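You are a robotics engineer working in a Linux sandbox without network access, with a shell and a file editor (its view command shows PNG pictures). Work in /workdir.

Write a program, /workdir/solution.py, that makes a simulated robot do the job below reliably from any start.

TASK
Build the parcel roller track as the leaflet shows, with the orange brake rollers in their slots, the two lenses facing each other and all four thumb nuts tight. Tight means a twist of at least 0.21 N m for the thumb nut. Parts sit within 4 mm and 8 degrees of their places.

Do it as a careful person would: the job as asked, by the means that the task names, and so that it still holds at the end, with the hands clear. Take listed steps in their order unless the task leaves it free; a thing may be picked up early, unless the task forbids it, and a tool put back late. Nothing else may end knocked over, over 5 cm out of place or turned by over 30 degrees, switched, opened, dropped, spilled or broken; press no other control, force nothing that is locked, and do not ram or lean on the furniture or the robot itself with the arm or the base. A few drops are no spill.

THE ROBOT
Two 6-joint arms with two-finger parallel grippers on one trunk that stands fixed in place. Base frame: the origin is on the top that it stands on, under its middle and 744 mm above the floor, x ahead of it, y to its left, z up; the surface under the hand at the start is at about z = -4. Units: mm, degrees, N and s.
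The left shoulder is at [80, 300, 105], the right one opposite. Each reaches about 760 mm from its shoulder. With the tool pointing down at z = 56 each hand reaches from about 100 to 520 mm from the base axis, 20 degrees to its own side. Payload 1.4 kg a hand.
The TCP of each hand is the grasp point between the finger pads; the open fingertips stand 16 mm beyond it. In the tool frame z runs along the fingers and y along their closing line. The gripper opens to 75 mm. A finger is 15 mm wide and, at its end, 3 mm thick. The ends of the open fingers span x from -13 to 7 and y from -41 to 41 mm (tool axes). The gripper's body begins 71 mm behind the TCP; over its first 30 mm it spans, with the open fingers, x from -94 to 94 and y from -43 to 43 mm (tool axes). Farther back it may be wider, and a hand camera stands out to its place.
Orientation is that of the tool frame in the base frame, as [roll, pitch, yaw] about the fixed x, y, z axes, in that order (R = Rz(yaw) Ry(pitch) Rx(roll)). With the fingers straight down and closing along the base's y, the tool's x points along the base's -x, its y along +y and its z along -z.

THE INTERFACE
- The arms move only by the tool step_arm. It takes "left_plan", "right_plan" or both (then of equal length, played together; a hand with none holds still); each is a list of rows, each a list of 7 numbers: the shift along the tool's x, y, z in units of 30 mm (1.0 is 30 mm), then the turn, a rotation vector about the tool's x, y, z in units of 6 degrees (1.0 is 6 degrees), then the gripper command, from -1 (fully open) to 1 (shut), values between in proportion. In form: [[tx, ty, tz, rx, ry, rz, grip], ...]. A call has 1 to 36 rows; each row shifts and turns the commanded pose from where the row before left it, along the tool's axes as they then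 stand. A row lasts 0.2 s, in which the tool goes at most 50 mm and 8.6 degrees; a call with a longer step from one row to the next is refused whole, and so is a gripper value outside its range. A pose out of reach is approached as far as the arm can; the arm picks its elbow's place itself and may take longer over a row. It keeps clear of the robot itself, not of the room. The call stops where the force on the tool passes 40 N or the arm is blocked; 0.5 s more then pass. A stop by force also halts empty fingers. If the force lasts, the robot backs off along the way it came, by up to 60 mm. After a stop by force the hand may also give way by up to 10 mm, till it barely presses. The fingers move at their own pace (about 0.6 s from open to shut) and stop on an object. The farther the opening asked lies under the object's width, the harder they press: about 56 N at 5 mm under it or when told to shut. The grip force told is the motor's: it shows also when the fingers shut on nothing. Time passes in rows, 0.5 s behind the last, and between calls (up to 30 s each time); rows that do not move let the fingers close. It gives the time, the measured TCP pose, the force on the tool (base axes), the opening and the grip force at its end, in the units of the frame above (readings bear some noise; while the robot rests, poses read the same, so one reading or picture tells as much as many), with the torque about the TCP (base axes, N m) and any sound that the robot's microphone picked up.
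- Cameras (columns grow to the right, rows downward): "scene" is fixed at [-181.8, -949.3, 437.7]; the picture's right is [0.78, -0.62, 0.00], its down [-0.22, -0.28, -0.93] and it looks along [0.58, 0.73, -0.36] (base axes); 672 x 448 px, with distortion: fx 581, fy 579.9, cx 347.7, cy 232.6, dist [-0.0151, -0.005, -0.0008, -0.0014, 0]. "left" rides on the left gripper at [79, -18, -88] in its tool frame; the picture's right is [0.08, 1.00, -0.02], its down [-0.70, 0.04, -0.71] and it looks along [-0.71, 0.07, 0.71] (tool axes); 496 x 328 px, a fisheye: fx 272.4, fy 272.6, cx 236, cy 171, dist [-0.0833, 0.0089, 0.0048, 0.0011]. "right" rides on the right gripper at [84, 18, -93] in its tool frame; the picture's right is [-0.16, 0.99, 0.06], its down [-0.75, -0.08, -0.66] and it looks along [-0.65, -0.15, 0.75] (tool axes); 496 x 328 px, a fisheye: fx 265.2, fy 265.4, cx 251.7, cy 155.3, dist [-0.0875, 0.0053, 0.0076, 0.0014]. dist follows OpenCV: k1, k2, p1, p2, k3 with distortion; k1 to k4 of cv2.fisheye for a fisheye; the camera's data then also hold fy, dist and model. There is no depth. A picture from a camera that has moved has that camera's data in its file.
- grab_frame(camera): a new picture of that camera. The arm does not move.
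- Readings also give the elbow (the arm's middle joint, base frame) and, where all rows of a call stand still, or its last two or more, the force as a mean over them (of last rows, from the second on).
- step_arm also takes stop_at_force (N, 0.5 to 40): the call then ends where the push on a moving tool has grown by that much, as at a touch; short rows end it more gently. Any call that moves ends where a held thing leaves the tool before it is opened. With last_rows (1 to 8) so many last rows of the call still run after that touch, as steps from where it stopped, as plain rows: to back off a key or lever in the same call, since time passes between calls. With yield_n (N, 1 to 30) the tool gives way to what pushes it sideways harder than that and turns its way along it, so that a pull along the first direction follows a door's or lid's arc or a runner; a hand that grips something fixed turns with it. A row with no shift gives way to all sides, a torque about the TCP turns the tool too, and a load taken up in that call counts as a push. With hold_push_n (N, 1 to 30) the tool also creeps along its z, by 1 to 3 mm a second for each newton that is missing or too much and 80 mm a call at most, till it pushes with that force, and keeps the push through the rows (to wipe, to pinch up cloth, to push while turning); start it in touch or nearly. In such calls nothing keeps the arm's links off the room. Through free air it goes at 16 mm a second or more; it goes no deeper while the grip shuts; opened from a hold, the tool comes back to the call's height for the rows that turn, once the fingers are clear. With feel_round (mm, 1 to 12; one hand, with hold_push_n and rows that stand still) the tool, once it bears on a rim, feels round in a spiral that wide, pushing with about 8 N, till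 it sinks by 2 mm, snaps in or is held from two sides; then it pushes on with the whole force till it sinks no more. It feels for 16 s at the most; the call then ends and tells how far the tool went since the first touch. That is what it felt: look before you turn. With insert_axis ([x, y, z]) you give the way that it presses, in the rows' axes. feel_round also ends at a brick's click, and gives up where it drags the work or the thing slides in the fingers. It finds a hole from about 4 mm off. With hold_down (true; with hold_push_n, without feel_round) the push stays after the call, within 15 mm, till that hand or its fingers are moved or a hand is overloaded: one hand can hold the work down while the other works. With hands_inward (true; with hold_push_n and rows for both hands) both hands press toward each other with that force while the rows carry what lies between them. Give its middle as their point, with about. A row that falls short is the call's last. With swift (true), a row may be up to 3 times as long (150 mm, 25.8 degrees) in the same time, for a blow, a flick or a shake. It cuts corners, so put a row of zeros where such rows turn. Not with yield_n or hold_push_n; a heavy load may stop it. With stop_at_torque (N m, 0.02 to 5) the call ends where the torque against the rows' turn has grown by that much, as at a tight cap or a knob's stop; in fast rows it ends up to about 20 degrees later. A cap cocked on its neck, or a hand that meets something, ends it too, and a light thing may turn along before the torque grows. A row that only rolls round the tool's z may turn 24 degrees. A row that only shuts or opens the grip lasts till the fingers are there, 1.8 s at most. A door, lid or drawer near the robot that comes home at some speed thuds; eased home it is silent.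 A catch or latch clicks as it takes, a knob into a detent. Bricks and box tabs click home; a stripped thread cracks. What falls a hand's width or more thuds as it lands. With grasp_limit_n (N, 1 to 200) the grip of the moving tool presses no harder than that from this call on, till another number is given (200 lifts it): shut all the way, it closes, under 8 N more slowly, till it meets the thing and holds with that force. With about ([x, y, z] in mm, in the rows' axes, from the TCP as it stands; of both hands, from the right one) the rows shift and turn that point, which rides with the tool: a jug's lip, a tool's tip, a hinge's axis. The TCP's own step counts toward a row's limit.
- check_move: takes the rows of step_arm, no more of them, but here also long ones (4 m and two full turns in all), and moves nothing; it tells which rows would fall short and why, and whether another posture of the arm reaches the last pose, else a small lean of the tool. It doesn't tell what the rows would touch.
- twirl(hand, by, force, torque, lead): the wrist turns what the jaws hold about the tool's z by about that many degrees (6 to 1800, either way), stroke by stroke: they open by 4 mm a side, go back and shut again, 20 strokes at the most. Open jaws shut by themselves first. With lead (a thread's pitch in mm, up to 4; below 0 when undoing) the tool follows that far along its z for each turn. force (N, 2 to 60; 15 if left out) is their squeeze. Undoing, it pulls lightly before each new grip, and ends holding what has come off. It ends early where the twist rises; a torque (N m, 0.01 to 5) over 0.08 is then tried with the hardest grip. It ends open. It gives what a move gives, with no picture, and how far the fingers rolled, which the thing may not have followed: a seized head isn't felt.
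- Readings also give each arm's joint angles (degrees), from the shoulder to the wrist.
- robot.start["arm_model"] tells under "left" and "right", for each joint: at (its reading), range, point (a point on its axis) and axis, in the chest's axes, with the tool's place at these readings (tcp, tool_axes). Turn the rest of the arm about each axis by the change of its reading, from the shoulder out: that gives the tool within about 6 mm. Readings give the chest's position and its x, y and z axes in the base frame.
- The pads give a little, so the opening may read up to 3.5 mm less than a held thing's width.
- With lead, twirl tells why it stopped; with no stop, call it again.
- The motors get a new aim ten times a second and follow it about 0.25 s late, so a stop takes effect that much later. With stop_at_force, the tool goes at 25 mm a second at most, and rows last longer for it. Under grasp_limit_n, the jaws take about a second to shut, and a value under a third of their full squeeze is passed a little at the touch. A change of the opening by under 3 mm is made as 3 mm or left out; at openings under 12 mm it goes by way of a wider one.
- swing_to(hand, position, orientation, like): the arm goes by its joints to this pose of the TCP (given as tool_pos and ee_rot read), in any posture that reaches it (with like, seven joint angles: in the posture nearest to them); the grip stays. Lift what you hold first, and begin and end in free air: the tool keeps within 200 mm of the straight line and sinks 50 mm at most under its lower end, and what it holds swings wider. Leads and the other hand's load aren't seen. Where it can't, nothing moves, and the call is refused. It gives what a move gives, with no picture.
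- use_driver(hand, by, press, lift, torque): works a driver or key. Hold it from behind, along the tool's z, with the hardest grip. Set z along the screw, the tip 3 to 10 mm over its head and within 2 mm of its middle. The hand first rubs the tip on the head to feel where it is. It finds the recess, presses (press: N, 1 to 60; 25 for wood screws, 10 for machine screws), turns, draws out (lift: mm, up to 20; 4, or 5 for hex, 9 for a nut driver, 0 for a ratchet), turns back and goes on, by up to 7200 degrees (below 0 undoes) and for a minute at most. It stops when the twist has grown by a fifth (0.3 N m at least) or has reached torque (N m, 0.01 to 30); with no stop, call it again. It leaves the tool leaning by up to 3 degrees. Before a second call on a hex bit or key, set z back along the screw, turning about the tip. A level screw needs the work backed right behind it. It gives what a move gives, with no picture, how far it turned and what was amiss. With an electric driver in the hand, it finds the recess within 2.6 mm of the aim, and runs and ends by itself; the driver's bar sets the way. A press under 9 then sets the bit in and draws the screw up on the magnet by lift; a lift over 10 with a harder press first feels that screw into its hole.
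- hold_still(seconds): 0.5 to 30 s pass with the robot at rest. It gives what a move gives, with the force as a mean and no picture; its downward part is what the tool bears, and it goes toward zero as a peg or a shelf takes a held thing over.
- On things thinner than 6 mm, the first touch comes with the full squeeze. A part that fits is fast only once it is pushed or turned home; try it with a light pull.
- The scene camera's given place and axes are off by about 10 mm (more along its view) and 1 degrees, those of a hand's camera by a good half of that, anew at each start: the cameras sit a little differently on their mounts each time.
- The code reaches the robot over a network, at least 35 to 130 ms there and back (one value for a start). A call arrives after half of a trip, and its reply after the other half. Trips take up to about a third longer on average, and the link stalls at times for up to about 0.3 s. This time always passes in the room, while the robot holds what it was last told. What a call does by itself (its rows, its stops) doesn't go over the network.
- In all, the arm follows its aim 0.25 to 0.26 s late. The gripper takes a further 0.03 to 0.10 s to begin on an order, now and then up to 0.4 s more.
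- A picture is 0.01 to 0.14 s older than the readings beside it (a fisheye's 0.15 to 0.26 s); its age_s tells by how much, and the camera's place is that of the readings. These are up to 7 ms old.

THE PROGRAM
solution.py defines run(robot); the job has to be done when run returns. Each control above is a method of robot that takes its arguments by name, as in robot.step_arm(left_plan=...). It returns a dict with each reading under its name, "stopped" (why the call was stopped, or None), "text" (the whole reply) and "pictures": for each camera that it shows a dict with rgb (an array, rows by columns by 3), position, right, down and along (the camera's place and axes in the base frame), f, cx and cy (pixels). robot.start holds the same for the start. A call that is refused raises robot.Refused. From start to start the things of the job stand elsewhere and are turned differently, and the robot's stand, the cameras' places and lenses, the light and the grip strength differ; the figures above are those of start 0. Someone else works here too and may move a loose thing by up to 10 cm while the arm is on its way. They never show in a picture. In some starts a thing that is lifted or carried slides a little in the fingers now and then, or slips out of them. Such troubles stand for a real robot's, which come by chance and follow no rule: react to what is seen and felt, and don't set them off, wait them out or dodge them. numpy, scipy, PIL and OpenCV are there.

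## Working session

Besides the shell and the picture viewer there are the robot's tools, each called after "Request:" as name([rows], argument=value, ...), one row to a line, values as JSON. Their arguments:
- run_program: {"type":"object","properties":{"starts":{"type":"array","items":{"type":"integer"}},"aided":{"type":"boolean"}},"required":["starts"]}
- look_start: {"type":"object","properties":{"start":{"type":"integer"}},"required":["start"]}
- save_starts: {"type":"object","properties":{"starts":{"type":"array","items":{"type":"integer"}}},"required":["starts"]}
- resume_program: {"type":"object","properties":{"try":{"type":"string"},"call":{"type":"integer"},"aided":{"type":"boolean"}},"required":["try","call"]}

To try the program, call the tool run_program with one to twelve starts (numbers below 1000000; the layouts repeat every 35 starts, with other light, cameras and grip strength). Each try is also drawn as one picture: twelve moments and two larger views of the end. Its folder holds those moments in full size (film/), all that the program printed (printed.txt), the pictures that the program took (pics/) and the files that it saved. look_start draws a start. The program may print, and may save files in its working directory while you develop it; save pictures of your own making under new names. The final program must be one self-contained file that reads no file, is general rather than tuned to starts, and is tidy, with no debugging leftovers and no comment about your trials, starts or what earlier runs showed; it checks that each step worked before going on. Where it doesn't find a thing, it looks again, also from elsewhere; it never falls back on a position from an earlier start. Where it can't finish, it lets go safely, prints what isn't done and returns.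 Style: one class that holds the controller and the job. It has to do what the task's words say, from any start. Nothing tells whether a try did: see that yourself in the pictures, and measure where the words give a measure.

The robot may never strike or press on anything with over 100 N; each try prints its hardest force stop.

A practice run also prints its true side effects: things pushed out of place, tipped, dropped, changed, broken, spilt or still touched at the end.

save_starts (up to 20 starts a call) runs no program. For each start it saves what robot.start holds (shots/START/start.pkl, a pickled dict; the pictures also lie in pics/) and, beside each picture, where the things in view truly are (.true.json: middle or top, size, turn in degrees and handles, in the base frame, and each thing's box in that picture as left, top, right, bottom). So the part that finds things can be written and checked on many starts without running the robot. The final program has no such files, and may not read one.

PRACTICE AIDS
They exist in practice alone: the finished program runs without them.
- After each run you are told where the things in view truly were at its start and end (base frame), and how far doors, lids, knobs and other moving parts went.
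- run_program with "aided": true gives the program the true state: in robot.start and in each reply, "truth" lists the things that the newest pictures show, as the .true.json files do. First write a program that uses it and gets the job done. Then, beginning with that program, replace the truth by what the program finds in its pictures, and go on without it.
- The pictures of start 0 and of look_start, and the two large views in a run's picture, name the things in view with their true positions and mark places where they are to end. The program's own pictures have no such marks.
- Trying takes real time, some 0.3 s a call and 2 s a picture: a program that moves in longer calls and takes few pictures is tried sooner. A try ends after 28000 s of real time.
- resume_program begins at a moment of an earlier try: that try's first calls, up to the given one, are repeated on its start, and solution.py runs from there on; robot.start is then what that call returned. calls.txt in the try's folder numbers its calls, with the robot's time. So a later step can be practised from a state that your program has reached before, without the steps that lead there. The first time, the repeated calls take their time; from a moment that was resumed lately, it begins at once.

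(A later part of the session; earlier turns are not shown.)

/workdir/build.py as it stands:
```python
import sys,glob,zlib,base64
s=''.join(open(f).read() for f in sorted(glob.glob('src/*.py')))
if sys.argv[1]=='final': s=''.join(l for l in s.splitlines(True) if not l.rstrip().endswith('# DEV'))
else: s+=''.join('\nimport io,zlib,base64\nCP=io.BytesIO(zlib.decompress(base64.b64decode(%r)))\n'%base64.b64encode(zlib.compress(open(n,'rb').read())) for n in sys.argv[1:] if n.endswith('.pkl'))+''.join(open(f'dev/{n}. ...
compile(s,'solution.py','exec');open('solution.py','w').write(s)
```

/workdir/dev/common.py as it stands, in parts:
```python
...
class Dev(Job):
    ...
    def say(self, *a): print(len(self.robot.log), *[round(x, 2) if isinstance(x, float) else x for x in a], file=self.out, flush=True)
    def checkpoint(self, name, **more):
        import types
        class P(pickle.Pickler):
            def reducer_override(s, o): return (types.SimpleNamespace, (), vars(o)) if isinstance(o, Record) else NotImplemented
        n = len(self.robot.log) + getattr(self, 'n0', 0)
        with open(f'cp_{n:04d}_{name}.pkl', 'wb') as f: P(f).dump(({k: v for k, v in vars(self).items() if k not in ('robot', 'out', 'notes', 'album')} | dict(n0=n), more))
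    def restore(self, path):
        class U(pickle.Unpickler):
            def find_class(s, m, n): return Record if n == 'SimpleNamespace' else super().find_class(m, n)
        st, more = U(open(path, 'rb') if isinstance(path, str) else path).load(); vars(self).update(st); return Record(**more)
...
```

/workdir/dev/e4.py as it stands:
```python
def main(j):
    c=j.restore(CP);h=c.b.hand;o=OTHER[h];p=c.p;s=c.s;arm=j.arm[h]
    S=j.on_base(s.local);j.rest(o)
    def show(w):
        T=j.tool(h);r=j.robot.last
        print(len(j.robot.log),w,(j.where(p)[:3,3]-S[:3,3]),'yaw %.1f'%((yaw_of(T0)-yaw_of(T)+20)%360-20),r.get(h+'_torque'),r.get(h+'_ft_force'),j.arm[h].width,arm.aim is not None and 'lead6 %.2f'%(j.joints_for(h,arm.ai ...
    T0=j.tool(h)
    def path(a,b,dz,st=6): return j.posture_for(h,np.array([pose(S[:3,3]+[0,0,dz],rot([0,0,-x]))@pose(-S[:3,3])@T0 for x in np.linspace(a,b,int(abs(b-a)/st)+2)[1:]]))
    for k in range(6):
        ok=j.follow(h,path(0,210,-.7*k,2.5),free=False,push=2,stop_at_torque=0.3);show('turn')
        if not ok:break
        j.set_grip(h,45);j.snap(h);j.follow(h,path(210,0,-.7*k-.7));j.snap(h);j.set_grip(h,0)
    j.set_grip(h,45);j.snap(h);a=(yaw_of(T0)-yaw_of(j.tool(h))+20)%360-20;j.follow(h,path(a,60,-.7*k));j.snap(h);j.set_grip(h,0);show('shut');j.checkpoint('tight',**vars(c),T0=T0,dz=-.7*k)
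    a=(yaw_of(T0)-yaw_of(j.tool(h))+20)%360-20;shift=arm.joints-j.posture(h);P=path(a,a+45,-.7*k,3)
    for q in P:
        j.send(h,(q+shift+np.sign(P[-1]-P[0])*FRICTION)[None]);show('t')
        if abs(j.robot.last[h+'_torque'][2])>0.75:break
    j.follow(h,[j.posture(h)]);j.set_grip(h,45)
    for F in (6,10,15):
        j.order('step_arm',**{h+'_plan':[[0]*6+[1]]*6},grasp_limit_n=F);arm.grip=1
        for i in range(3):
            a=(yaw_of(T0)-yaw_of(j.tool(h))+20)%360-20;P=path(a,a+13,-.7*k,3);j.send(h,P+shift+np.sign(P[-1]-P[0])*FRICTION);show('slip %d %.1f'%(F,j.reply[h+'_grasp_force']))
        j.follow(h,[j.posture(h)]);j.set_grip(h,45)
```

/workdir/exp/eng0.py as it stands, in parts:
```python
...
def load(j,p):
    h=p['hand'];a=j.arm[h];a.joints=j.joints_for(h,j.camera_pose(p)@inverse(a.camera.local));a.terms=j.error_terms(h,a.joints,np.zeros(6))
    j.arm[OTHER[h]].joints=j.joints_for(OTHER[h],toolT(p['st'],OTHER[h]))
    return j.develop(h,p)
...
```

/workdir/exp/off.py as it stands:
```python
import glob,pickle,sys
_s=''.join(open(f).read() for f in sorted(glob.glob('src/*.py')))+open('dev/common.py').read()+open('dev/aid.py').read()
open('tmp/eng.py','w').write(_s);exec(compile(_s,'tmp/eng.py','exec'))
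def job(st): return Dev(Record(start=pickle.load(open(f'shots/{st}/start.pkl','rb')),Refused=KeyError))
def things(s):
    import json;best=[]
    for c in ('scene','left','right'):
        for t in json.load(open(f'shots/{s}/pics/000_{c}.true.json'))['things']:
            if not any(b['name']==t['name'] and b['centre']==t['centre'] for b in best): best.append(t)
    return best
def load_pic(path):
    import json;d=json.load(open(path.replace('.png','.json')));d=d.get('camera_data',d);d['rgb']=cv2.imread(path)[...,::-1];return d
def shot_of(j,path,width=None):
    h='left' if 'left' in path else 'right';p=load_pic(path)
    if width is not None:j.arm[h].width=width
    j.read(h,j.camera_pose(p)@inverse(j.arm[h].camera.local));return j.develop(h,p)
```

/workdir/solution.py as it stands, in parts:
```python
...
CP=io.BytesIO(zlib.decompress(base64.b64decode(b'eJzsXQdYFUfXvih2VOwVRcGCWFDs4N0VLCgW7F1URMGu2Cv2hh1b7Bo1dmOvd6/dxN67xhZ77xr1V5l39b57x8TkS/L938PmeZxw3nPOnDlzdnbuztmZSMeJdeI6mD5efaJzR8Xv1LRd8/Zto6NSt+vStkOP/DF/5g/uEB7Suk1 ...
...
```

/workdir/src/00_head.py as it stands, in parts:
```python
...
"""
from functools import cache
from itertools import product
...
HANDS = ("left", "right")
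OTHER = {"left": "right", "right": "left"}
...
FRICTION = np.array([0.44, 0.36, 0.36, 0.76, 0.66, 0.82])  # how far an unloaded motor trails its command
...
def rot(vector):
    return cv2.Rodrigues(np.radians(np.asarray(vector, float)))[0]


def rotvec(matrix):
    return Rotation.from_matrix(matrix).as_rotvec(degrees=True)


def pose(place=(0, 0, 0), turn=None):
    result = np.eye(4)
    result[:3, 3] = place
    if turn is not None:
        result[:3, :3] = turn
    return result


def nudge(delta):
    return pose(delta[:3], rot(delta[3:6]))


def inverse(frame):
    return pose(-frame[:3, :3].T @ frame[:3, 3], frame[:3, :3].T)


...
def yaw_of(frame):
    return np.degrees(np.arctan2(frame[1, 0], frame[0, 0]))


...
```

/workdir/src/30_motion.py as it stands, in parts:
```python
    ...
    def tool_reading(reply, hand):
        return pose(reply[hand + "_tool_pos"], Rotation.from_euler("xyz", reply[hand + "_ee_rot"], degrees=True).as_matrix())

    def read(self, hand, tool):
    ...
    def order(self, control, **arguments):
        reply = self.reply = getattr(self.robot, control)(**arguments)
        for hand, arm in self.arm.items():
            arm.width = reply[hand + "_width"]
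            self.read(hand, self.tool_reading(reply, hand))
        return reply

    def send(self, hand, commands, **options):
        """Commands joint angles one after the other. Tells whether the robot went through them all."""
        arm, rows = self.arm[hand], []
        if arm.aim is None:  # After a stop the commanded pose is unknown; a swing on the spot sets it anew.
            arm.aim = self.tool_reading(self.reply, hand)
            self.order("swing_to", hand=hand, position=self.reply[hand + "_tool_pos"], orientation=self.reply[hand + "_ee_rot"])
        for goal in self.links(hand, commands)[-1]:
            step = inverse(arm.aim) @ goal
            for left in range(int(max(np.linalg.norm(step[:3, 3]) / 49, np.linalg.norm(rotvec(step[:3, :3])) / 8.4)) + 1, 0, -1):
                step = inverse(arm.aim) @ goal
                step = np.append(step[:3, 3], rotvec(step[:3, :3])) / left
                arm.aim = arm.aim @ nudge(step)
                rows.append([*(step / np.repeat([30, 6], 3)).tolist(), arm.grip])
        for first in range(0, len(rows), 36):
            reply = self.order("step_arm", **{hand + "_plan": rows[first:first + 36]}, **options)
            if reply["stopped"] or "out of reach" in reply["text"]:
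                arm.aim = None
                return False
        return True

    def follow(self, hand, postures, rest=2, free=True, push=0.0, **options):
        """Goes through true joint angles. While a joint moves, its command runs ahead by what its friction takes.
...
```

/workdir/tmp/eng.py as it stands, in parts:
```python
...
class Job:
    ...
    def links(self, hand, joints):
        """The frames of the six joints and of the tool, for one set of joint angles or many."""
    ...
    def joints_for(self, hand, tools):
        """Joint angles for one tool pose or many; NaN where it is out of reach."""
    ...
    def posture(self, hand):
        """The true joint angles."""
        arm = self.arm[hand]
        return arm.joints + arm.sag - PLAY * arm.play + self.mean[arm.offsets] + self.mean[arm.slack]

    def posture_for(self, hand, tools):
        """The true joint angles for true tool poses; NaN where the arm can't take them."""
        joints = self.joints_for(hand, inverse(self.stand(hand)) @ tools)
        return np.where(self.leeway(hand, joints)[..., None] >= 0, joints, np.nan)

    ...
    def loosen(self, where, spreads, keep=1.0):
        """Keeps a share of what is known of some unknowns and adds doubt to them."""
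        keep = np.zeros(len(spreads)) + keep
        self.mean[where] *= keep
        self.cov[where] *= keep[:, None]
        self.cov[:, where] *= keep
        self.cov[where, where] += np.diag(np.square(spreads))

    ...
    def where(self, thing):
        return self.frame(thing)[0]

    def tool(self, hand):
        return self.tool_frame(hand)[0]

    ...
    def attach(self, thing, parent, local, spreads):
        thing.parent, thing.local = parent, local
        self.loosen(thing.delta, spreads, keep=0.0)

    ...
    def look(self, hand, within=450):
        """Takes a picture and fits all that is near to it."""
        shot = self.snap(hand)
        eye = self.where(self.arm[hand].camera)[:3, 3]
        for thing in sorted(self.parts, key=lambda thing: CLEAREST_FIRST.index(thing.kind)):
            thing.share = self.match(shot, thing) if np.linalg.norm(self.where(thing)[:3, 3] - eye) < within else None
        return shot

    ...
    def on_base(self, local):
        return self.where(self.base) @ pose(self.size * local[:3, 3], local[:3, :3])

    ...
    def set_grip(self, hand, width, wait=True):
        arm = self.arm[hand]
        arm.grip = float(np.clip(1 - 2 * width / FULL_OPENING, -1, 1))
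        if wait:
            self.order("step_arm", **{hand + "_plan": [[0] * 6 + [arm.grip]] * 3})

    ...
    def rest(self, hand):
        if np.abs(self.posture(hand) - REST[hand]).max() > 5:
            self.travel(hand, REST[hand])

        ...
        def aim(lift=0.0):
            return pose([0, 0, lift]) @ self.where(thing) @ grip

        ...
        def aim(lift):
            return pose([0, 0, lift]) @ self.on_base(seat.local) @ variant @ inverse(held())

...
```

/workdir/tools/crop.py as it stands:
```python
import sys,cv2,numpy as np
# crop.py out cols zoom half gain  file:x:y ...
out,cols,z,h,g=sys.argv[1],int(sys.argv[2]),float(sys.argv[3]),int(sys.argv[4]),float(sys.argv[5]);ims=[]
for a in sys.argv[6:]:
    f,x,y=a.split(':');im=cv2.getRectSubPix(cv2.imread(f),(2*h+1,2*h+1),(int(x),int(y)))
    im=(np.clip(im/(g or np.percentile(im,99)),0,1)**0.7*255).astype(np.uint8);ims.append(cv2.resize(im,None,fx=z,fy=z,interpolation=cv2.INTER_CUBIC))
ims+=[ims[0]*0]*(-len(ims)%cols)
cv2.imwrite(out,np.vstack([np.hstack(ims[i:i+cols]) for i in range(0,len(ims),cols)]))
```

Request:
resume_program(try="016_start28", call=187, aided=true)

```text
start 28: the program ran to its end; ended at 613 s after 96 calls; force stops 0; side effects: the hand isn't clear of rk nut2; picture: runs/018_start28/film.png
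truly, at the start (base frame, mm): track base middle [320.0, -7.0, 39.0], turned -99.0 degrees; slotted rail middle [486.0, 200.0, 16.0], turned -101.0 degrees; guide bar middle [538.0, 168.0, 9.0], turned -104.0 degrees; slotted rail middle [415.0, -176.0, 16.0], turned -101.0 degrees; guide bar middle [458.0, -194.0, 9.0], turned -99.0 degrees; roller middle [363.0, 449.0, 19.0], turned -88.0 degrees; roller middle [225.0, -411.0, 19.0], turned -98.0 degrees; roller middle [368.0, 334.0, 19.0], turned -88.0 degrees; roller middle [250.0, -239.0, 19.0], turned -98.0 degrees; brake roller middle [370.0, 276.0, 19.0], turned -88.0 degrees; roller middle [233.0, -354.0, 19.0], turned -98.0 degrees; brake roller middle [365.0, 391.0, 19.0], turned -88.0 degrees; roller middle [242.0, -296.0, 19.0], turned -98.0 degrees; end stop middle [255.0, -502.0, 42.0], turned 90.0 degrees; light sensor middle [414.0, 524.0, 24.0], turned 109.0 degrees; reflector middle [510.0, 418.0, 24.0], turned 81.0 degrees
truly, at the end (base frame, mm): track base middle [320.0, -7.0, 39.0], turned -99.0 degrees; slotted rail middle [486.0, 200.0, 16.0], turned -101.0 degrees; guide bar middle [538.0, 168.0, 9.0], turned -104.0 degrees; slotted rail middle [253.0, 5.0, 29.0], turned -99.0 degrees; guide bar middle [253.0, 3.0, 56.0], turned -99.0 degrees; roller middle [363.0, 449.0, 19.0], turned -88.0 degrees; roller middle [225.0, -411.0, 19.0], turned -98.0 degrees; roller middle [368.0, 334.0, 19.0], turned -88.0 degrees; roller middle [250.0, -239.0, 19.0], turned -98.0 degrees; brake roller middle [370.0, 276.0, 19.0], turned -88.0 degrees; roller middle [233.0, -354.0, 19.0], turned -98.0 degrees; brake roller middle [365.0, 391.0, 19.0], turned -88.0 degrees; roller middle [242.0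, -296.0, 19.0], turned -98.0 degrees; end stop middle [292.0, -190.0, 49.0], turned 81.0 degrees; light sensor middle [414.0, 524.0, 24.0], turned 109.0 degrees; reflector middle [417.0, 164.0, 65.0], turned -100.0 degrees
1.0 [-0.33, -0.31, 0.0] [-3.2, 0.3, 0.0] 25.8 lead6 -1.46
49 turn [-0.01  0.46  4.73] yaw 211.8 [-0.03, -0.15, 0.04] [-3.8, -0.1, 0.4] 26.7 lead6 -2.37
60 shut [5.43 1.95 7.59] yaw 61.8 [0.09, 0.01, 0.05] [0.7, 1.2, 1.9] 25.3 lead6 -2.05
61 t [4.4  2.22 7.98] yaw 64.5 [0.19, -0.06, 0.06] [-2.5, -0.3, -0.4] 25.2 lead6 0.37
62 t [4.49 2.1  8.03] yaw 67.5 [0.21, 0.03, 0.09] [-1.8, 0.3, 0.7] 25.1 lead6 0.15
63 t [4.56 1.87 8.08] yaw 70.2 [0.25, 0.0, 0.07] [-2.7, 0.2, 0.8] 25.1 lead6 0.14
64 t [4.34 1.33 7.75] yaw 73.3 [0.05, -0.09, 0.09] [-2.1, 0.7, 1.0] 25.1 lead6 -0.08
65 t [4.   1.42 8.02] yaw 75.9 [0.15, 0.01, 0.1] [-1.6, 0.1, -0.2] 25.1 lead6 0.15
66 t [4.48 1.09 7.83] yaw 79.0 [0.18, -0.15, 0.09] [-2.6, -0.9, 0.2] 25.1 lead6 -0.14
67 t [4.48 0.72 7.77] yaw 81.7 [0.13, 0.1, 0.04] [-1.8, -0.4, 0.4] 25.1 lead6 0.03
68 t [4.45 0.45 7.8 ] yaw 84.9 [0.11, -0.06, 0.1] [-1.6, 0.1, 0.4] 25.1 lead6 -0.26
69 t [4.47 0.3  7.86] yaw 87.4 [0.06, 0.05, 0.04] [-2.1, 0.0, -0.2] 24.9 lead6 0.09
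70 t [4.45 0.09 7.82] yaw 89.9 [0.32, -0.04, 0.05] [-2.6, 0.5, 0.0] 24.9 lead6 0.30
71 t [4.09 0.08 7.98] yaw 92.8 [0.21, 0.03, 0.09] [-2.0, -0.9, 0.0] 24.9 lead6 0.21
72 t [ 4.38 -0.55  7.79] yaw 96.0 [0.06, -0.05, 0.1] [-1.8, 0.2, 0.1] 25.1 lead6 -0.12
73 t [ 4.01 -0.55  7.88] yaw 98.6 [0.22, 0.02, 0.08] [-1.5, -0.5, 0.0] 24.9 lead6 0.02
74 t [ 4.33 -0.8   7.8 ] yaw 101.4 [0.12, -0.19, 0.11] [-3.6, 0.5, -0.4] 24.9 lead6 0.03
75 t [ 4.38 -0.84  7.94] yaw 104.2 [0.13, -0.19, 0.05] [-3.5, -1.0, -0.3] 24.9 lead6 0.05
76 t [ 4.38 -0.92  8.01] yaw 107.0 [0.27, -0.05, 0.07] [-2.1, -1.6, 0.1] 24.9 lead6 0.04
80 slip 6 7.4 [ 4.1  -2.08  7.57] yaw 120.4 [0.04, -0.04, 0.07] [-1.9, -1.2, 1.6] 25.6 lead6 -0.15
81 slip 6 8.0 [ 4.   -3.79  7.22] yaw 133.6 [-0.03, -0.11, 0.06] [0.2, -1.2, 2.0] 25.6 lead6 -0.03
82 slip 6 7.4 [ 3.04 -3.92  7.09] yaw 146.6 [-0.02, -0.09, 0.11] [0.4, -2.5, 3.6] 25.6 lead6 -0.08
86 slip 10 7.3 [ 1.51 -3.98  7.4 ] yaw 161.3 [-0.1, 0.01, 0.09] [0.3, -2.2, 3.4] 25.6 lead6 -0.28
87 slip 10 7.5 [ 0.93 -3.49  7.19] yaw 174.5 [-0.02, -0.01, 0.08] [0.4, -2.8, 4.3] 25.6 lead6 -0.37
88 slip 10 7.9 [-0.19 -2.81  7.23] yaw 187.8 [-0.02, -0.02, 0.08] [-0.9, -3.6, 3.8] 25.6 lead6 -0.52
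92 slip 15 9.3 [-0.95 -2.38  6.87] yaw 202.4 [-0.08, 0.04, 0.06] [-1.4, -2.9, 4.2] 25.3 lead6 -1.00
93 slip 15 9.0 [-1.67 -1.91  6.85] yaw 215.9 [-0.07, 0.03, 0.07] [-2.8, -3.0, 3.9] 25.3 lead6 -0.90
94 slip 15 9.2 [-2.91 -1.61  6.85] yaw 230.1 [-0.01, 0.04, 0.07] [-2.6, -2.6, 4.0] 25.3 lead6 -1.38
```

```bash
cd /workdir; head -12 runs/018_start28/printed.txt | cut -c1-220; P=runs/018_start28/pics; python3 tools/crop.py tmp/m.png 7 2.2 55 140 $(for f in $(ls $P/*left.png); do echo $f:232:160; done)
```

```text
4 turn [0.09 0.96 7.33] yaw 210.3 [0.04, -0.03, 0.01] [0.5, -1.0, 0.8] 25.1 lead6 -0.35
13 turn [0.33 0.84 6.67] yaw 210.4 [0.04, 0.0, 0.04] [-1.5, -0.6, 1.2] 26.3 lead6 -0.63
22 turn [0.17 1.04 5.36] yaw 210.4 [0.04, -0.11, -0.01] [-1.4, -0.6, 1.2] 26.5 lead6 -0.77
31 turn [0.21 0.9  5.78] yaw 210.7 [0.0, -0.14, 0.0] [-1.9, 0.7, -0.1] 24.9 lead6 -1.05
40 turn [-0.23  0.31  4.59] yaw 211.0 [-0.33, -0.31, 0.0] [-3.2, 0.3, 0.0] 25.8 lead6 -1.46
49 turn [-0.01  0.46  4.73] yaw 211.8 [-0.03, -0.15, 0.04] [-3.8, -0.1, 0.4] 26.7 lead6 -2.37
60 shut [5.43 1.95 7.59] yaw 61.8 [0.09, 0.01, 0.05] [0.7, 1.2, 1.9] 25.3 lead6 -2.05
61 t [4.4  2.22 7.98] yaw 64.5 [0.19, -0.06, 0.06] [-2.5, -0.3, -0.4] 25.2 lead6 0.37
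62 t [4.49 2.1  8.03] yaw 67.5 [0.21, 0.03, 0.09] [-1.8, 0.3, 0.7] 25.1 lead6 0.15
63 t [4.56 1.87 8.08] yaw 70.2 [0.25, 0.0, 0.07] [-2.7, 0.2, 0.8] 25.1 lead6 0.14
64 t [4.34 1.33 7.75] yaw 73.3 [0.05, -0.09, 0.09] [-2.1, 0.7, 1.0] 25.1 lead6 -0.08
65 t [4.   1.42 8.02] yaw 75.9 [0.15, 0.01, 0.1] [-1.6, 0.1, -0.2] 25.1 lead6 0.15
```

View /workdir/tmp/m.png

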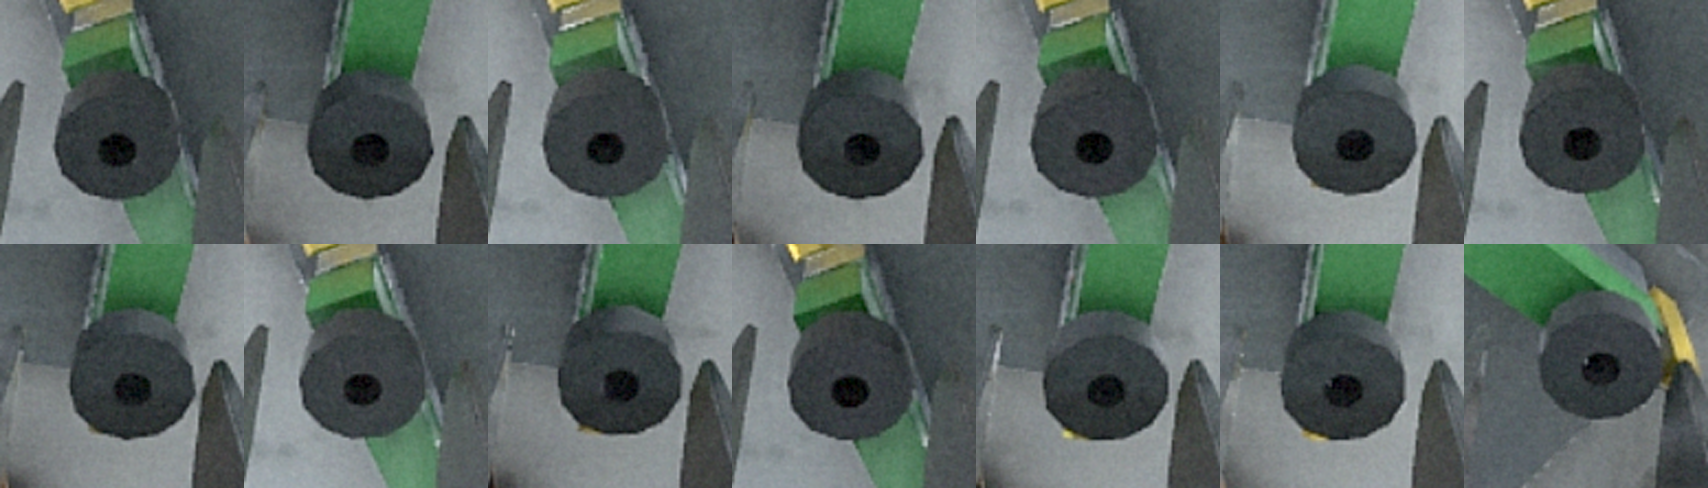

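```bash
cd /workdir; cat > exp/t8.py <<'E'
from off import *
j=job(28);c=j.restore('runs/016_start28/cp_0187_tw.pkl');r=pickle.load(open('runs/018_start28/rec.pkl','rb'))
def sim(f):
    A=j.arm['left'].aim.copy();out=[]
    for i,(n,k,rep) in enumerate(r['log']):
        for row in k.get('left_plan',[]): A=f(A,np.array(row[:6]))
        if i+1 in(4,8,13,17,31,35,49,53): out.append(j.joints_for('left',A)-j.joints_for('left',j.tool_reading(rep,'left')))
    return np.array(out)
U=np.repeat([30,6],3)
for name,f in dict(exact=lambda A,x:A@nudge(x*U),r3=lambda A,x:A@nudge(x.round(3)*U),r2=lambda A,x:A@nudge(x.round(2)*U)).items(): print(name);print(sim(f))
print([(i+1,n,len(k.get('left_plan',[]))) for i,(n,k,_) in enumerate(r['log'][:14])]);print(r['log'][2][2]['text'][-300:])
A=j.arm['left'].aim;print(A[:3,:3]@A[:3,:3].T*1e6-1e6*np.eye(3))
E
python3 exp/t8.py
```

```text
exact
[[-0.17 -0.7   0.16 -0.43  0.06 -0.35]
 [-0.15 -0.59  0.3  -0.07 -0.01 -0.37]
 [-0.3  -0.41 -0.05 -0.15 -0.26 -0.63]
 [-0.21 -0.6   0.19  0.1   0.11 -0.61]
 [-0.41 -0.26 -0.04 -0.25 -0.44 -1.05]
 [-0.66 -0.79  0.49 -0.02  0.01 -0.96]
 [-0.6   0.17 -0.27 -0.19 -0.89 -2.37]
 [-0.65 -1.07  0.71 -0.03  0.12 -1.56]]
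r3
[[-0.18 -0.73  0.14 -0.42  0.07 -0.36]
 [-0.15 -0.63  0.31 -0.08  0.01 -0.36]
 [-0.35 -0.47 -0.07 -0.13 -0.23 -0.7 ]
 [-0.23 -0.66  0.23  0.07  0.16 -0.63]
 [-0.45 -0.37 -0.02 -0.29 -0.41 -1.11]
 [-0.65 -0.92  0.56 -0.1   0.1  -0.97]
 [-0.61 -0.05 -0.26 -0.19 -0.86 -2.43]
 [-0.6  -1.29  0.74 -0.03  0.24 -1.55]]
r2
[[ 0.16 -0.44  0.22 -0.19 -0.08  0.01]
 [-0.06 -0.72  0.66 -0.   -0.41 -0.77]
 [ 0.02  0.17  0.09  0.27 -0.57 -0.78]
 [-0.17 -0.68  0.74  0.42 -0.75 -1.54]
 [ 0.01  1.39  0.2   0.78 -1.13 -2.12]
 [-0.69 -0.42  1.1   1.23 -2.19 -3.  ]
 [ 0.08  2.87  0.03  1.67 -2.02 -4.06]
 [-0.39  0.08  1.19  1.89 -3.27 -4.14]]
[(1, 'step_arm', 0), (2, 'step_arm', 36), (3, 'step_arm', 36), (4, 'step_arm', 16), (5, 'step_arm', 3), (6, 'grab_frame', 0), (7, 'step_arm', 36), (8, 'step_arm', 3), (9, 'grab_frame', 0), (10, 'step_arm', 3), (11, 'step_arm', 36), (12, 'step_arm', 36), (13, 'step_arm', 16), (14, 'step_arm', 3)]
ght_width: 13.3
right_grasp_force: 0.0
right_joint angles: [-15.6, -35.2, 0.0, 73.9, 79.5, 90.4, 3.4]
right_elbow: [-66.8, -263.7, 321.1]
left joints allow a turn about the tool's z of: [60.0, -180.0]
chest position: [-0.1, -0.2, 105.1]
chest axes: [[1.0, 0.0, 0.0], [0.0, 1.0, 0.0], [0.0, 0.0, 1.0]]
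[[-0.  0.  0.]
 [ 0. -0. -0.]
 [ 0. -0. -0.]]
```

```bash
cd /workdir; cat > exp/t8.py <<'E'
from off import *
for f in sorted(glob.glob('runs/012_start28/cp*'))+['runs/016_start28/cp_0187_tw.pkl']+glob.glob('runs/018_start28/cp*'):
    j=job(28);c=j.restore(f);print(f[-18:],*[(j.arm[h].trim.mean(0)) for h in HANDS])
r=pickle.load(open('runs/018_start28/rec.pkl','rb'))
for n in r['notes']: print(n['call'],n['way'],n['lead'],n['err'])
E
python3 exp/t8.py
```

```text
8/cp_0033_rail.pkl [ 0.03  0.12 -0.05 -0.01  0.05  0.03] [ 0.08  0.01  0.04 -0.05  0.05  0.2 ]
28/cp_0070_bar.pkl [ 0.03  0.13 -0.07  0.01  0.08  0.04] [ 0.02  0.05  0.08 -0.15  0.    0.13]
8/cp_0098_stop.pkl [-0.12  0.15 -0.11  0.04 -0.05 -0.04] [ 0.11  0.01  0.18 -0.23 -0.08  0.13]
0126_reflector.pkl [-0.08  0.16 -0.26  0.13 -0.07  0.02] [ 0.15  0.    0.17 -0.25 -0.02  0.13]
28/cp_0163_nut.pkl [ 0.02 -0.02 -0.26  0.39 -0.03  0.09] [ 0.15  0.    0.17 -0.25 -0.02  0.13]
t28/cp_0184_tw.pkl [ 0.17 -0.07 -0.25  0.36  0.01  0.  ] [ 0.15  0.    0.17 -0.25 -0.02  0.13]
t28/cp_0187_tw.pkl [ 0.07  0.   -0.23  0.37 -0.06  0.19] [ 0.08  0.01  0.2  -0.32 -0.08  0.14]
/cp_0247_tight.pkl [-0.38 -0.67  0.55  0.26 -0.04 -0.51] [ 0.2  -0.    0.26 -0.36  0.04  0.28]
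1 [-1. -1. -1.  1.  1. -1.] [ 0.25 -0.65 -0.26  0.8   1.42  0.22] [ 0.79 -0.12  0.42 -0.29  0.77  0.92]
4 [-1. -1.  1. -1. -1.  1.] [-0.61 -1.07  1.37 -0.95 -0.26  0.94] [-0.11 -0.54  0.32 -0.41  0.   -0.39]
8 [-1. -1.  1. -1. -1. -1.] [-0.59 -1.24  1.17 -0.47 -1.   -1.26] [-0.15 -0.45  0.47 -0.06 -0.05 -0.37]
13 [-1. -1.  1. -1. -1.  1.] [-0.78 -0.92  1.29 -0.7  -0.59  0.66] [-0.3  -0.25  0.11 -0.15 -0.25 -0.63]
17 [-1. -1.  1. -1. -1. -1.] [-0.69 -1.38  1.2  -0.32 -0.9  -1.62] [-0.21 -0.45  0.36  0.11  0.06 -0.61]
22 [-1. -1.  1. -1. -1.  1.] [-1.   -1.18  1.43 -0.73 -0.78  0.52] [-0.45 -0.38  0.14 -0.22 -0.47 -0.77]
26 [-1. -1.  1. -1. -1. -1.] [-1.15 -1.69  1.72 -0.42 -1.05 -2.09] [-0.6  -0.62  0.77 -0.03 -0.11 -0.9 ]
31 [-1. -1.  1. -1. -1.  1.] [-1.14 -1.09  1.64 -0.78 -0.79  0.24] [-0.41 -0.09  0.12 -0.25 -0.44 -1.05]
35 [-1. -1.  1. -1. -1. -1.] [-1.38 -1.9   1.84 -0.41 -1.01 -2.43] [-0.66 -0.65  0.66 -0.01 -0.03 -0.97]
40 [-1. -1.  1. -1. -1.  1.] [-1.44 -1.19  1.73 -0.69 -1.18 -0.17] [-0.51 -0.    0.01 -0.16 -0.82 -1.46]
44 [-1. -1.  1. -1. -1. -1.] [-1.62 -2.02  2.2  -0.61 -0.9  -3.02] [-0.7  -0.57  0.82 -0.2   0.09 -1.3 ]
49 [-1. -1.  1. -1. -1.  1.] [-1.74 -1.03  1.86 -0.78 -1.22 -1.08] [-0.6   0.34 -0.11 -0.19 -0.88 -2.37]
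53 [-1. -1.  1. -1. -1. -1.] [-1.78 -2.55  2.5  -0.48 -0.89 -3.28] [-0.65 -0.93  0.87 -0.02  0.07 -1.56]
58 [-1.  1. -1.  1. -1.  1.] [-1.49 -0.14  0.38  0.72 -0.81 -0.67] [-0.16 -0.82  1.84 -0.53  0.11 -1.95]
77 [0. 0. 0. 0. 0. 0.] [-0.17 -0.24 -0.09  0.   -0.06 -0.27] [ 0.   -0.02  0.06 -0.05  0.   -0.26]
83 [0. 0. 0. 0. 0. 0.] [-0.16 -0.24 -0.12 -0.23 -0.25 -0.65] [ 0.   -0.03  0.04 -0.17 -0.03 -0.65]
89 [0. 0. 0. 0. 0. 0.] [-0.3  -0.21 -0.06 -0.28 -0.54 -1.  ] [ 0.   -0.02  0.02 -0.2  -0.31 -1.  ]
95 [0. 0. 0. 0. 0. 0.] [-0.69  0.07 -0.2  -0.25 -0.92 -1.9 ] [-0.69  0.22 -0.03 -0.14 -0.88 -1.9 ]
```

```bash
cd /workdir; cat > exp/t8.py <<'E'
from off import *
j=job(28);c=j.restore('runs/016_start28/cp_0187_tw.pkl');r=pickle.load(open('runs/018_start28/rec.pkl','rb'))
U=np.repeat([30,6],3)
A=j.arm['left'].aim.copy()
for i,(n,k,rep) in enumerate(r['log'][:45]):
    if 'left_plan' not in k: continue
    for row in k['left_plan']: A=A@nudge(np.array(row[:6])*U)
    T=j.tool_reading(rep,'left');print(i+1,len(k['left_plan']),'T' if 'stop_at_torque' in k else ' ',k['left_plan'][0][6],A[:3,3]-T[:3,3],rotvec(A[:3,:3]@T[:3,:3].T),j.joints_for('left',A)-j.joints_for('left',T),rep['t'])
E
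python3 exp/t8.py
```

```text
2 36 T 1.0 [ 4.01 -0.25 -0.19] [ 0.34 -0.66 -1.97] [-0.38  0.54 -0.8  -0.13 -0.82  1.5 ] 369.1
3 36 T 1.0 [-0.11 -1.13 -0.33] [-0.61 -0.71 -2.25] [-0.49 -1.14  1.21 -1.15 -0.19  1.75] 376.9
4 16 T 1.0 [ 0.03 -1.42  2.05] [-0.76 -0.66  0.17] [-0.17 -0.7   0.16 -0.43  0.06 -0.35] 380.7
5 3   -0.19999999999999996 [ 0.03 -1.52  2.05] [-0.76 -0.66  0.17] [-0.19 -0.68  0.14 -0.43  0.06 -0.36] 382.1
7 36   -0.19999999999999996 [-0.76  0.81 -0.95] [ 0.79 -0.75  1.96] [-0.6  -1.12  1.02 -0.56 -0.98 -2.58] 390.1
8 3   -0.19999999999999996 [-1.04 -0.27  1.07] [-0.1  -0.32  0.21] [-0.15 -0.59  0.3  -0.07 -0.01 -0.37] 391.2
10 3   1.0 [ 0.76 -0.57  1.17] [-0.16 -0.71  0.25] [-0.13 -0.57  0.25 -0.44 -0.08 -0.38] 392.7
11 36 T 1.0 [ 3.54 -0.33 -0.17] [ 0.45 -1.11 -2.03] [-0.6   0.15 -0.44 -0.44 -1.11  1.3 ] 400.6
12 36 T 1.0 [-0.46  0.09 -0.29] [-0.17 -0.83 -2.58] [-0.63 -1.23  1.42 -1.07 -0.6   1.92] 408.4
13 16 T 1.0 [ 0.07 -1.04  2.14] [-0.3  -0.67  0.32] [-0.3  -0.41 -0.05 -0.15 -0.26 -0.63] 412.2
14 3   -0.19999999999999996 [-0.03 -1.14  2.14] [-0.24 -0.59  0.33] [-0.32 -0.32 -0.14 -0.05 -0.25 -0.66] 413.6
16 36   -0.19999999999999996 [-2.31  0.36 -0.95] [ 0.82 -0.67  2.22] [-0.83 -1.4   1.27 -0.48 -0.98 -3.06] 421.5
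17 3   -0.19999999999999996 [-1.24 -0.77  1.67] [-0.18 -0.2   0.4 ] [-0.21 -0.6   0.19  0.1   0.11 -0.61] 422.7
19 3   1.0 [ 0.36 -1.57  1.57] [-0.26 -0.69  0.45] [-0.32 -0.66  0.26 -0.42  0.02 -0.77] 424.2
20 36 T 1.0 [ 2.86 -0.23  0.13] [ 0.28 -0.77 -1.66] [-0.42  0.17 -0.44 -0.25 -0.78  1.16] 432.1
21 36 T 1.0 [-1.2   0.44  0.29] [-0.22 -1.01 -1.87] [-0.64 -1.41  1.47 -1.04 -0.64  1.18] 439.8
22 16 T 1.0 [ 0.17 -1.25  2.74] [-0.27 -0.95  0.3 ] [-0.45 -0.54 -0.02 -0.22 -0.47 -0.77] 443.6
23 3   -0.19999999999999996 [ 0.17 -1.35  2.64] [-0.27 -0.95  0.2 ] [-0.47 -0.55  0.01 -0.25 -0.48 -0.69] 445.0
25 36   -0.19999999999999996 [-3.43  0.06 -1.77] [ 0.79 -0.74  2.35] [-0.98 -1.68  1.72 -0.75 -0.98 -3.35] 452.9
26 3   -0.19999999999999996 [-3.15 -1.38  0.37] [ 0.03 -0.13  0.29] [-0.6  -0.77  0.6  -0.04 -0.07 -0.9 ] 454.1
28 3   1.0 [ 0.05 -1.98  0.47] [-0.1  -0.92  0.47] [-0.58 -0.82  0.61 -0.79 -0.2  -1.06] 456.0
29 36 T 1.0 [ 2.15 -0.74 -0.89] [ 0.52 -0.72 -1.67] [-0.65  0.27 -0.3  -0.33 -0.93  0.91] 467.9
30 36 T 1.0 [-2.52  0.54 -1.06] [ 0.04 -0.94 -1.64] [-0.85 -1.32  1.74 -1.14 -0.74  0.73] 475.7
31 16 T 1.0 [ 0.16 -1.16  1.64] [-0.15 -0.79  0.62] [-0.41 -0.26 -0.04 -0.25 -0.44 -1.05] 479.5
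32 3   -0.19999999999999996 [ 0.16 -1.06  1.64] [-0.15 -0.79  0.62] [-0.4  -0.27 -0.03 -0.26 -0.44 -1.04] 480.9
34 36   -0.19999999999999996 [-4.6  -0.5  -1.79] [ 0.96 -0.62  2.73] [-1.29 -1.84  1.83 -0.6  -1.09 -4.04] 488.8
35 3   -0.19999999999999996 [-2.85 -1.99  1.07] [-0.08 -0.22  0.3 ] [-0.66 -0.79  0.49 -0.02  0.01 -0.96] 490.0
37 3   1.0 [-0.15 -2.79  1.17] [-0.2  -0.9   0.47] [-0.71 -0.85  0.5  -0.68 -0.1  -1.18] 491.5
38 36 T 1.0 [ 0.97 -1.19 -0.39] [ 0.39 -0.91 -1.26] [-0.73 -0.16  0.06 -0.5  -0.85  0.42] 499.3
39 36 T 1.0 [-3.43  1.24 -0.06] [ 0.4  -1.21 -1.75] [-1.14 -1.53  1.85 -0.95 -1.17  0.53] 507.1
40 16 T 1.0 [ 0.56 -0.67  2.14] [ 0.16 -1.05  0.92] [-0.51 -0.17 -0.15 -0.16 -0.83 -1.46] 510.9
41 3   -0.19999999999999996 [ 0.26 -1.17  2.14] [ 0.16 -1.05  0.82] [-0.64 -0.15 -0.16 -0.16 -0.83 -1.49] 512.3
43 36   -0.19999999999999996 [-5.52 -1.13 -2.5 ] [ 0.78 -0.57  2.79] [-1.39 -1.97  2.15 -0.82 -0.9  -4.2 ] 520.2
44 3   -0.19999999999999996 [-2.85 -2.49  0.17] [-0.17 -0.1   0.59] [-0.7  -0.72  0.65 -0.21  0.13 -1.3 ] 521.4
```

```bash
cd /workdir; python3 - <<'E'
s=open('src/30_motion.py').read()
a=s.index("        if arm.aim is None:");b=s.index("        for goal in self.links(hand, commands)")
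s=s[:a]+s[b:]
s=s.replace("                arm.aim = None\n","                self.anchor(hand, self.tool_reading(reply, hand))\n")
s=s.replace('''    def send(self''','''    def anchor(self, hand, aim):
        """Sets the commanded pose outright, since it creeps over many rows and is lost at a stop."""
        self.arm[hand].aim = aim
        with suppress(self.robot.Refused):
            self.order("swing_to", hand=hand, position=aim[:3, 3].tolist(),
                       orientation=Rotation.from_matrix(aim[:3, :3]).as_euler("xyz", degrees=True).tolist())

    def send(self''')
open('src/30_motion.py','w').write(s)
s=open('src/00_head.py').read()
s=s.replace("from functools","from contextlib import suppress\nfrom functools")
open('src/00_head.py','w').write(s)
E
cat > dev/e4.py <<'E'
def main(j):
    c=j.restore(CP);h=c.b.hand;o=OTHER[h];p=c.p;s=c.s;arm=j.arm[h]
    S=j.on_base(s.local);j.rest(o);G=inverse(j.tool(h))@j.where(p)
    def yaw(): return (yaw_of(T0)-yaw_of(j.tool(h))+20)%360-20
    def show(w):
        T=j.tool(h);r=j.reply
        j.say(w,((T@G)[:3,3]-S[:3,3]),'yaw %.1f'%yaw(),r.get(h+'_torque'),r.get(h+'_ft_force'),j.arm[h].width,r[h+'_grasp_force'],'lead6 %.2f'%(j.joints_for(h,arm.aim)-arm.joints)[5])
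    T0=j.tool(h);arm.trim*=0
    def path(a,b,dz,st=7.5): return j.posture_for(h,np.array([pose(S[:3,3]+[0,0,dz],rot([0,0,-x]))@pose(-S[:3,3])@T0 for x in np.linspace(a,b,int(abs(b-a)/st)+2)[1:]]))
    def raw(P): j.send(h,P+arm.joints-j.posture(h)+np.sign(P[-1]-j.posture(h))*FRICTION)
    for k in range(14):
        dz=-min(.73*k,8)
        j.follow(h,path(0,200,dz),free=False,push=2,rest=0);raw(path(200,210,dz));show('turn')
        j.follow(h,[j.posture(h)]);j.set_grip(h,45)
        if k==0: arm.held=None;j.attach(p,j.base,s.local@pose([0,0,7]),[.1,.1,2,0,0,0])
        j.follow(h,path(210,0,dz-.7));j.anchor(h,arm.aim);j.loosen(p.delta,[0,0,1,0,0,0]);j.look(h);j.say('  nut',p.share,j.where(p)[2,3]-j.on_base(s.local)[2,3],arm.trim.mean(0))
        j.order('step_arm',**{h+'_plan':[[0]*6+[1]]*6},grasp_limit_n=12);arm.grip=1
    j.checkpoint('tight',**vars(c),T0=T0)
    j.order('step_arm',**{h+'_plan':[[0]*6+[1]]*6},grasp_limit_n=200)
    for a in range(3,60,3):
        raw(path(a-3,a,dz));show('t')
        if abs(j.reply[h+'_torque'][2])>0.75:break
    j.follow(h,[j.posture(h)]);j.set_grip(h,45)
E
python3 build.py aid e4 runs/016_start28/cp_0187_tw.pkl
```

```text
(no output)
```

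Request:
resume_program(try="016_start28", call=187, aided=true)

```text
start 28: the program ran to its end; ended at 673 s after 123 calls; force stops 0; side effects: the hand isn't clear of rk nut2; picture: runs/019_start28/film.png
truly, at the start (base frame, mm): track base middle [320.0, -7.0, 39.0], turned -99.0 degrees; slotted rail middle [486.0, 200.0, 16.0], turned -101.0 degrees; guide bar middle [538.0, 168.0, 9.0], turned -104.0 degrees; slotted rail middle [415.0, -176.0, 16.0], turned -101.0 degrees; guide bar middle [458.0, -194.0, 9.0], turned -99.0 degrees; roller middle [363.0, 449.0, 19.0], turned -88.0 degrees; roller middle [225.0, -411.0, 19.0], turned -98.0 degrees; roller middle [368.0, 334.0, 19.0], turned -88.0 degrees; roller middle [250.0, -239.0, 19.0], turned -98.0 degrees; brake roller middle [370.0, 276.0, 19.0], turned -88.0 degrees; roller middle [233.0, -354.0, 19.0], turned -98.0 degrees; brake roller middle [365.0, 391.0, 19.0], turned -88.0 degrees; roller middle [242.0, -296.0, 19.0], turned -98.0 degrees; end stop middle [255.0, -502.0, 42.0], turned 90.0 degrees; light sensor middle [414.0, 524.0, 24.0], turned 109.0 degrees; reflector middle [510.0, 418.0, 24.0], turned 81.0 degrees
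truly, at the end (base frame, mm): track base middle [320.0, -7.0, 39.0], turned -99.0 degrees; slotted rail middle [486.0, 200.0, 16.0], turned -101.0 degrees; guide bar middle [538.0, 168.0, 9.0], turned -104.0 degrees; slotted rail middle [253.0, 5.0, 29.0], turned -99.0 degrees; guide bar middle [253.0, 3.0, 56.0], turned -99.0 degrees; roller middle [363.0, 449.0, 19.0], turned -88.0 degrees; roller middle [225.0, -411.0, 19.0], turned -98.0 degrees; roller middle [368.0, 334.0, 19.0], turned -88.0 degrees; roller middle [250.0, -239.0, 19.0], turned -98.0 degrees; brake roller middle [370.0, 276.0, 19.0], turned -88.0 degrees; roller middle [233.0, -354.0, 19.0], turned -98.0 degrees; brake roller middle [365.0, 391.0, 19.0], turned -88.0 degrees; roller middle [242.0, -296.0, 19.0], turned -98.0 degrees; end stop middle [292.0, -190.0, 49.0], turned 81.0 degrees; light sensor middle [414.0, 524.0, 24.0], turned 109.0 degrees; reflector middle [417.0, 164.0, 65.0], turned -100.0 degrees
90 step_arm {'stopped': 'stopped in row 21 (left hand): the held thing left the tool; the commanded pose is now the measured one'}
99 step_arm {'stopped': 'stopped in row 23 (left hand): the held thing left the tool; the commanded pose is now the measured one'}
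108 step_arm {'stopped': 'stopped in row 21 (left hand): the held thing left the tool; the commanded pose is now the measured one'}
```

```bash
cd /workdir; cat runs/019_start28/say.txt
```

```text
3 turn [-0.11  0.2   7.01] yaw 207.9 [-0.29, -0.32, 0.04] [0.6, 1.0, -0.2] 24.9 50.6 lead6 2.94
8   nut 0.89 6.84 [ 0.01 -0.01  0.    0.05 -0.01 -0.05]
11 turn [0.63 1.   5.97] yaw 208.7 [-0.03, 0.05, 0.07] [1.1, 0.4, 0.4] 27.0 12.8 lead6 2.11
16   nut 0.82 6.36 [ 0.   -0.03  0.02  0.04 -0.01 -0.07]
19 turn [-0.37  0.2   5.37] yaw 208.8 [0.05, 0.06, 0.04] [1.5, -1.2, 1.0] 26.2 10.1 lead6 2.08
24   nut 0.86 5.62 [-0.03 -0.05  0.08  0.02 -0.01 -0.14]
27 turn [-0.54 -0.65  5.24] yaw 208.6 [-0.05, 0.05, 0.08] [2.4, -0.5, 1.3] 26.2 9.8 lead6 2.36
32   nut 0.79 4.71 [-0.06 -0.03  0.07  0.01  0.01 -0.23]
35 turn [-0.76 -0.6   4.46] yaw 208.5 [-0.09, 0.0, 0.09] [0.4, -0.6, 1.4] 27.2 12.6 lead6 2.56
40   nut 0.83 4.31 [-0.08 -0.    0.04  0.01  0.   -0.24]
43 turn [0.26 0.75 3.09] yaw 208.5 [-0.06, 0.04, 0.06] [1.7, -0.4, 0.2] 25.6 7.8 lead6 2.33
48   nut 0.82 3.59 [-0.11  0.    0.04 -0.    0.02 -0.28]
51 turn [-0.93 -0.68  2.57] yaw 208.6 [-0.12, -0.05, 0.08] [1.6, -1.1, 0.3] 27.0 13.3 lead6 2.49
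56   nut 0.79 2.57 [-0.12  0.    0.04 -0.02  0.02 -0.29]
59 turn [0.21 0.6  2.04] yaw 208.8 [-0.03, -0.12, 0.05] [1.1, -1.0, 0.4] 26.5 10.7 lead6 1.93
64   nut 0.77 2.11 [-0.11  0.02  0.02 -0.    0.02 -0.29]
67 turn [0.35 0.77 0.77] yaw 208.6 [-0.04, -0.07, 0.06] [1.9, -0.7, -1.0] 26.0 9.1 lead6 2.07
72   nut 0.84 1.53 [-0.13  0.03  0.01 -0.    0.02 -0.27]
75 turn [-0.35 -0.33  0.86] yaw 207.2 [0.0, 0.01, 0.35] [2.3, -1.6, 0.6] 25.5 12.5 lead6 3.61
80   nut 0.77 0.97 [-0.16  0.02  0.03 -0.01  0.02 -0.26]
83 turn [-5.47 -7.87 -0.34] yaw 208.8 [-0.03, 0.02, 0.2] [-2.3, -5.0, 2.6] 23.2 7.8 lead6 2.21
88   nut 0.81 0.75 [-0.15  0.02  0.03 -0.02  0.02 -0.24]
92 turn [  2.97 -17.97  -0.84] yaw 209.2 [-0.02, 0.0, 0.06] [-0.5, -4.5, 1.8] 0.0 25.1 lead6 2.04
97   nut 0.82 0.88 [-0.15  0.03  0.02 -0.03  0.02 -0.28]
101 turn [  2.15 -18.69  -0.61] yaw 209.2 [-0.03, -0.02, 0.07] [-0.4, -4.2, 1.2] 0.0 0.0 lead6 2.15
106   nut 0.82 0.97 [-0.15  0.03  0.03 -0.03  0.02 -0.28]
110 turn [  2.63 -18.46  -0.41] yaw 209.3 [-0.08, -0.02, 0.01] [1.5, -2.9, 0.5] 0.0 10.8 lead6 1.99
115   nut 0.83 0.86 [-0.14  0.03  0.06 -0.04  0.01 -0.27]
118 t [-0.36 -1.6  -0.27] yaw 0.4 [0.0, -0.46, 0.6] [-4.0, -0.8, 0.2] 25.3 48.2 lead6 3.64
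119 t [-0.56 -1.41 -0.51] yaw 2.3 [0.08, -0.42, 0.69] [-4.0, -1.2, -0.3] 25.3 48.1 lead6 4.69
120 t [-0.54 -1.24 -0.57] yaw 4.7 [0.19, -0.28, 0.74] [-3.6, -2.6, 0.1] 25.3 48.9 lead6 5.25
121 t [-0.62 -1.28 -0.54] yaw 7.2 [0.08, -0.27, 0.77] [-3.1, -2.4, 0.9] 25.3 48.4 lead6 5.69
```

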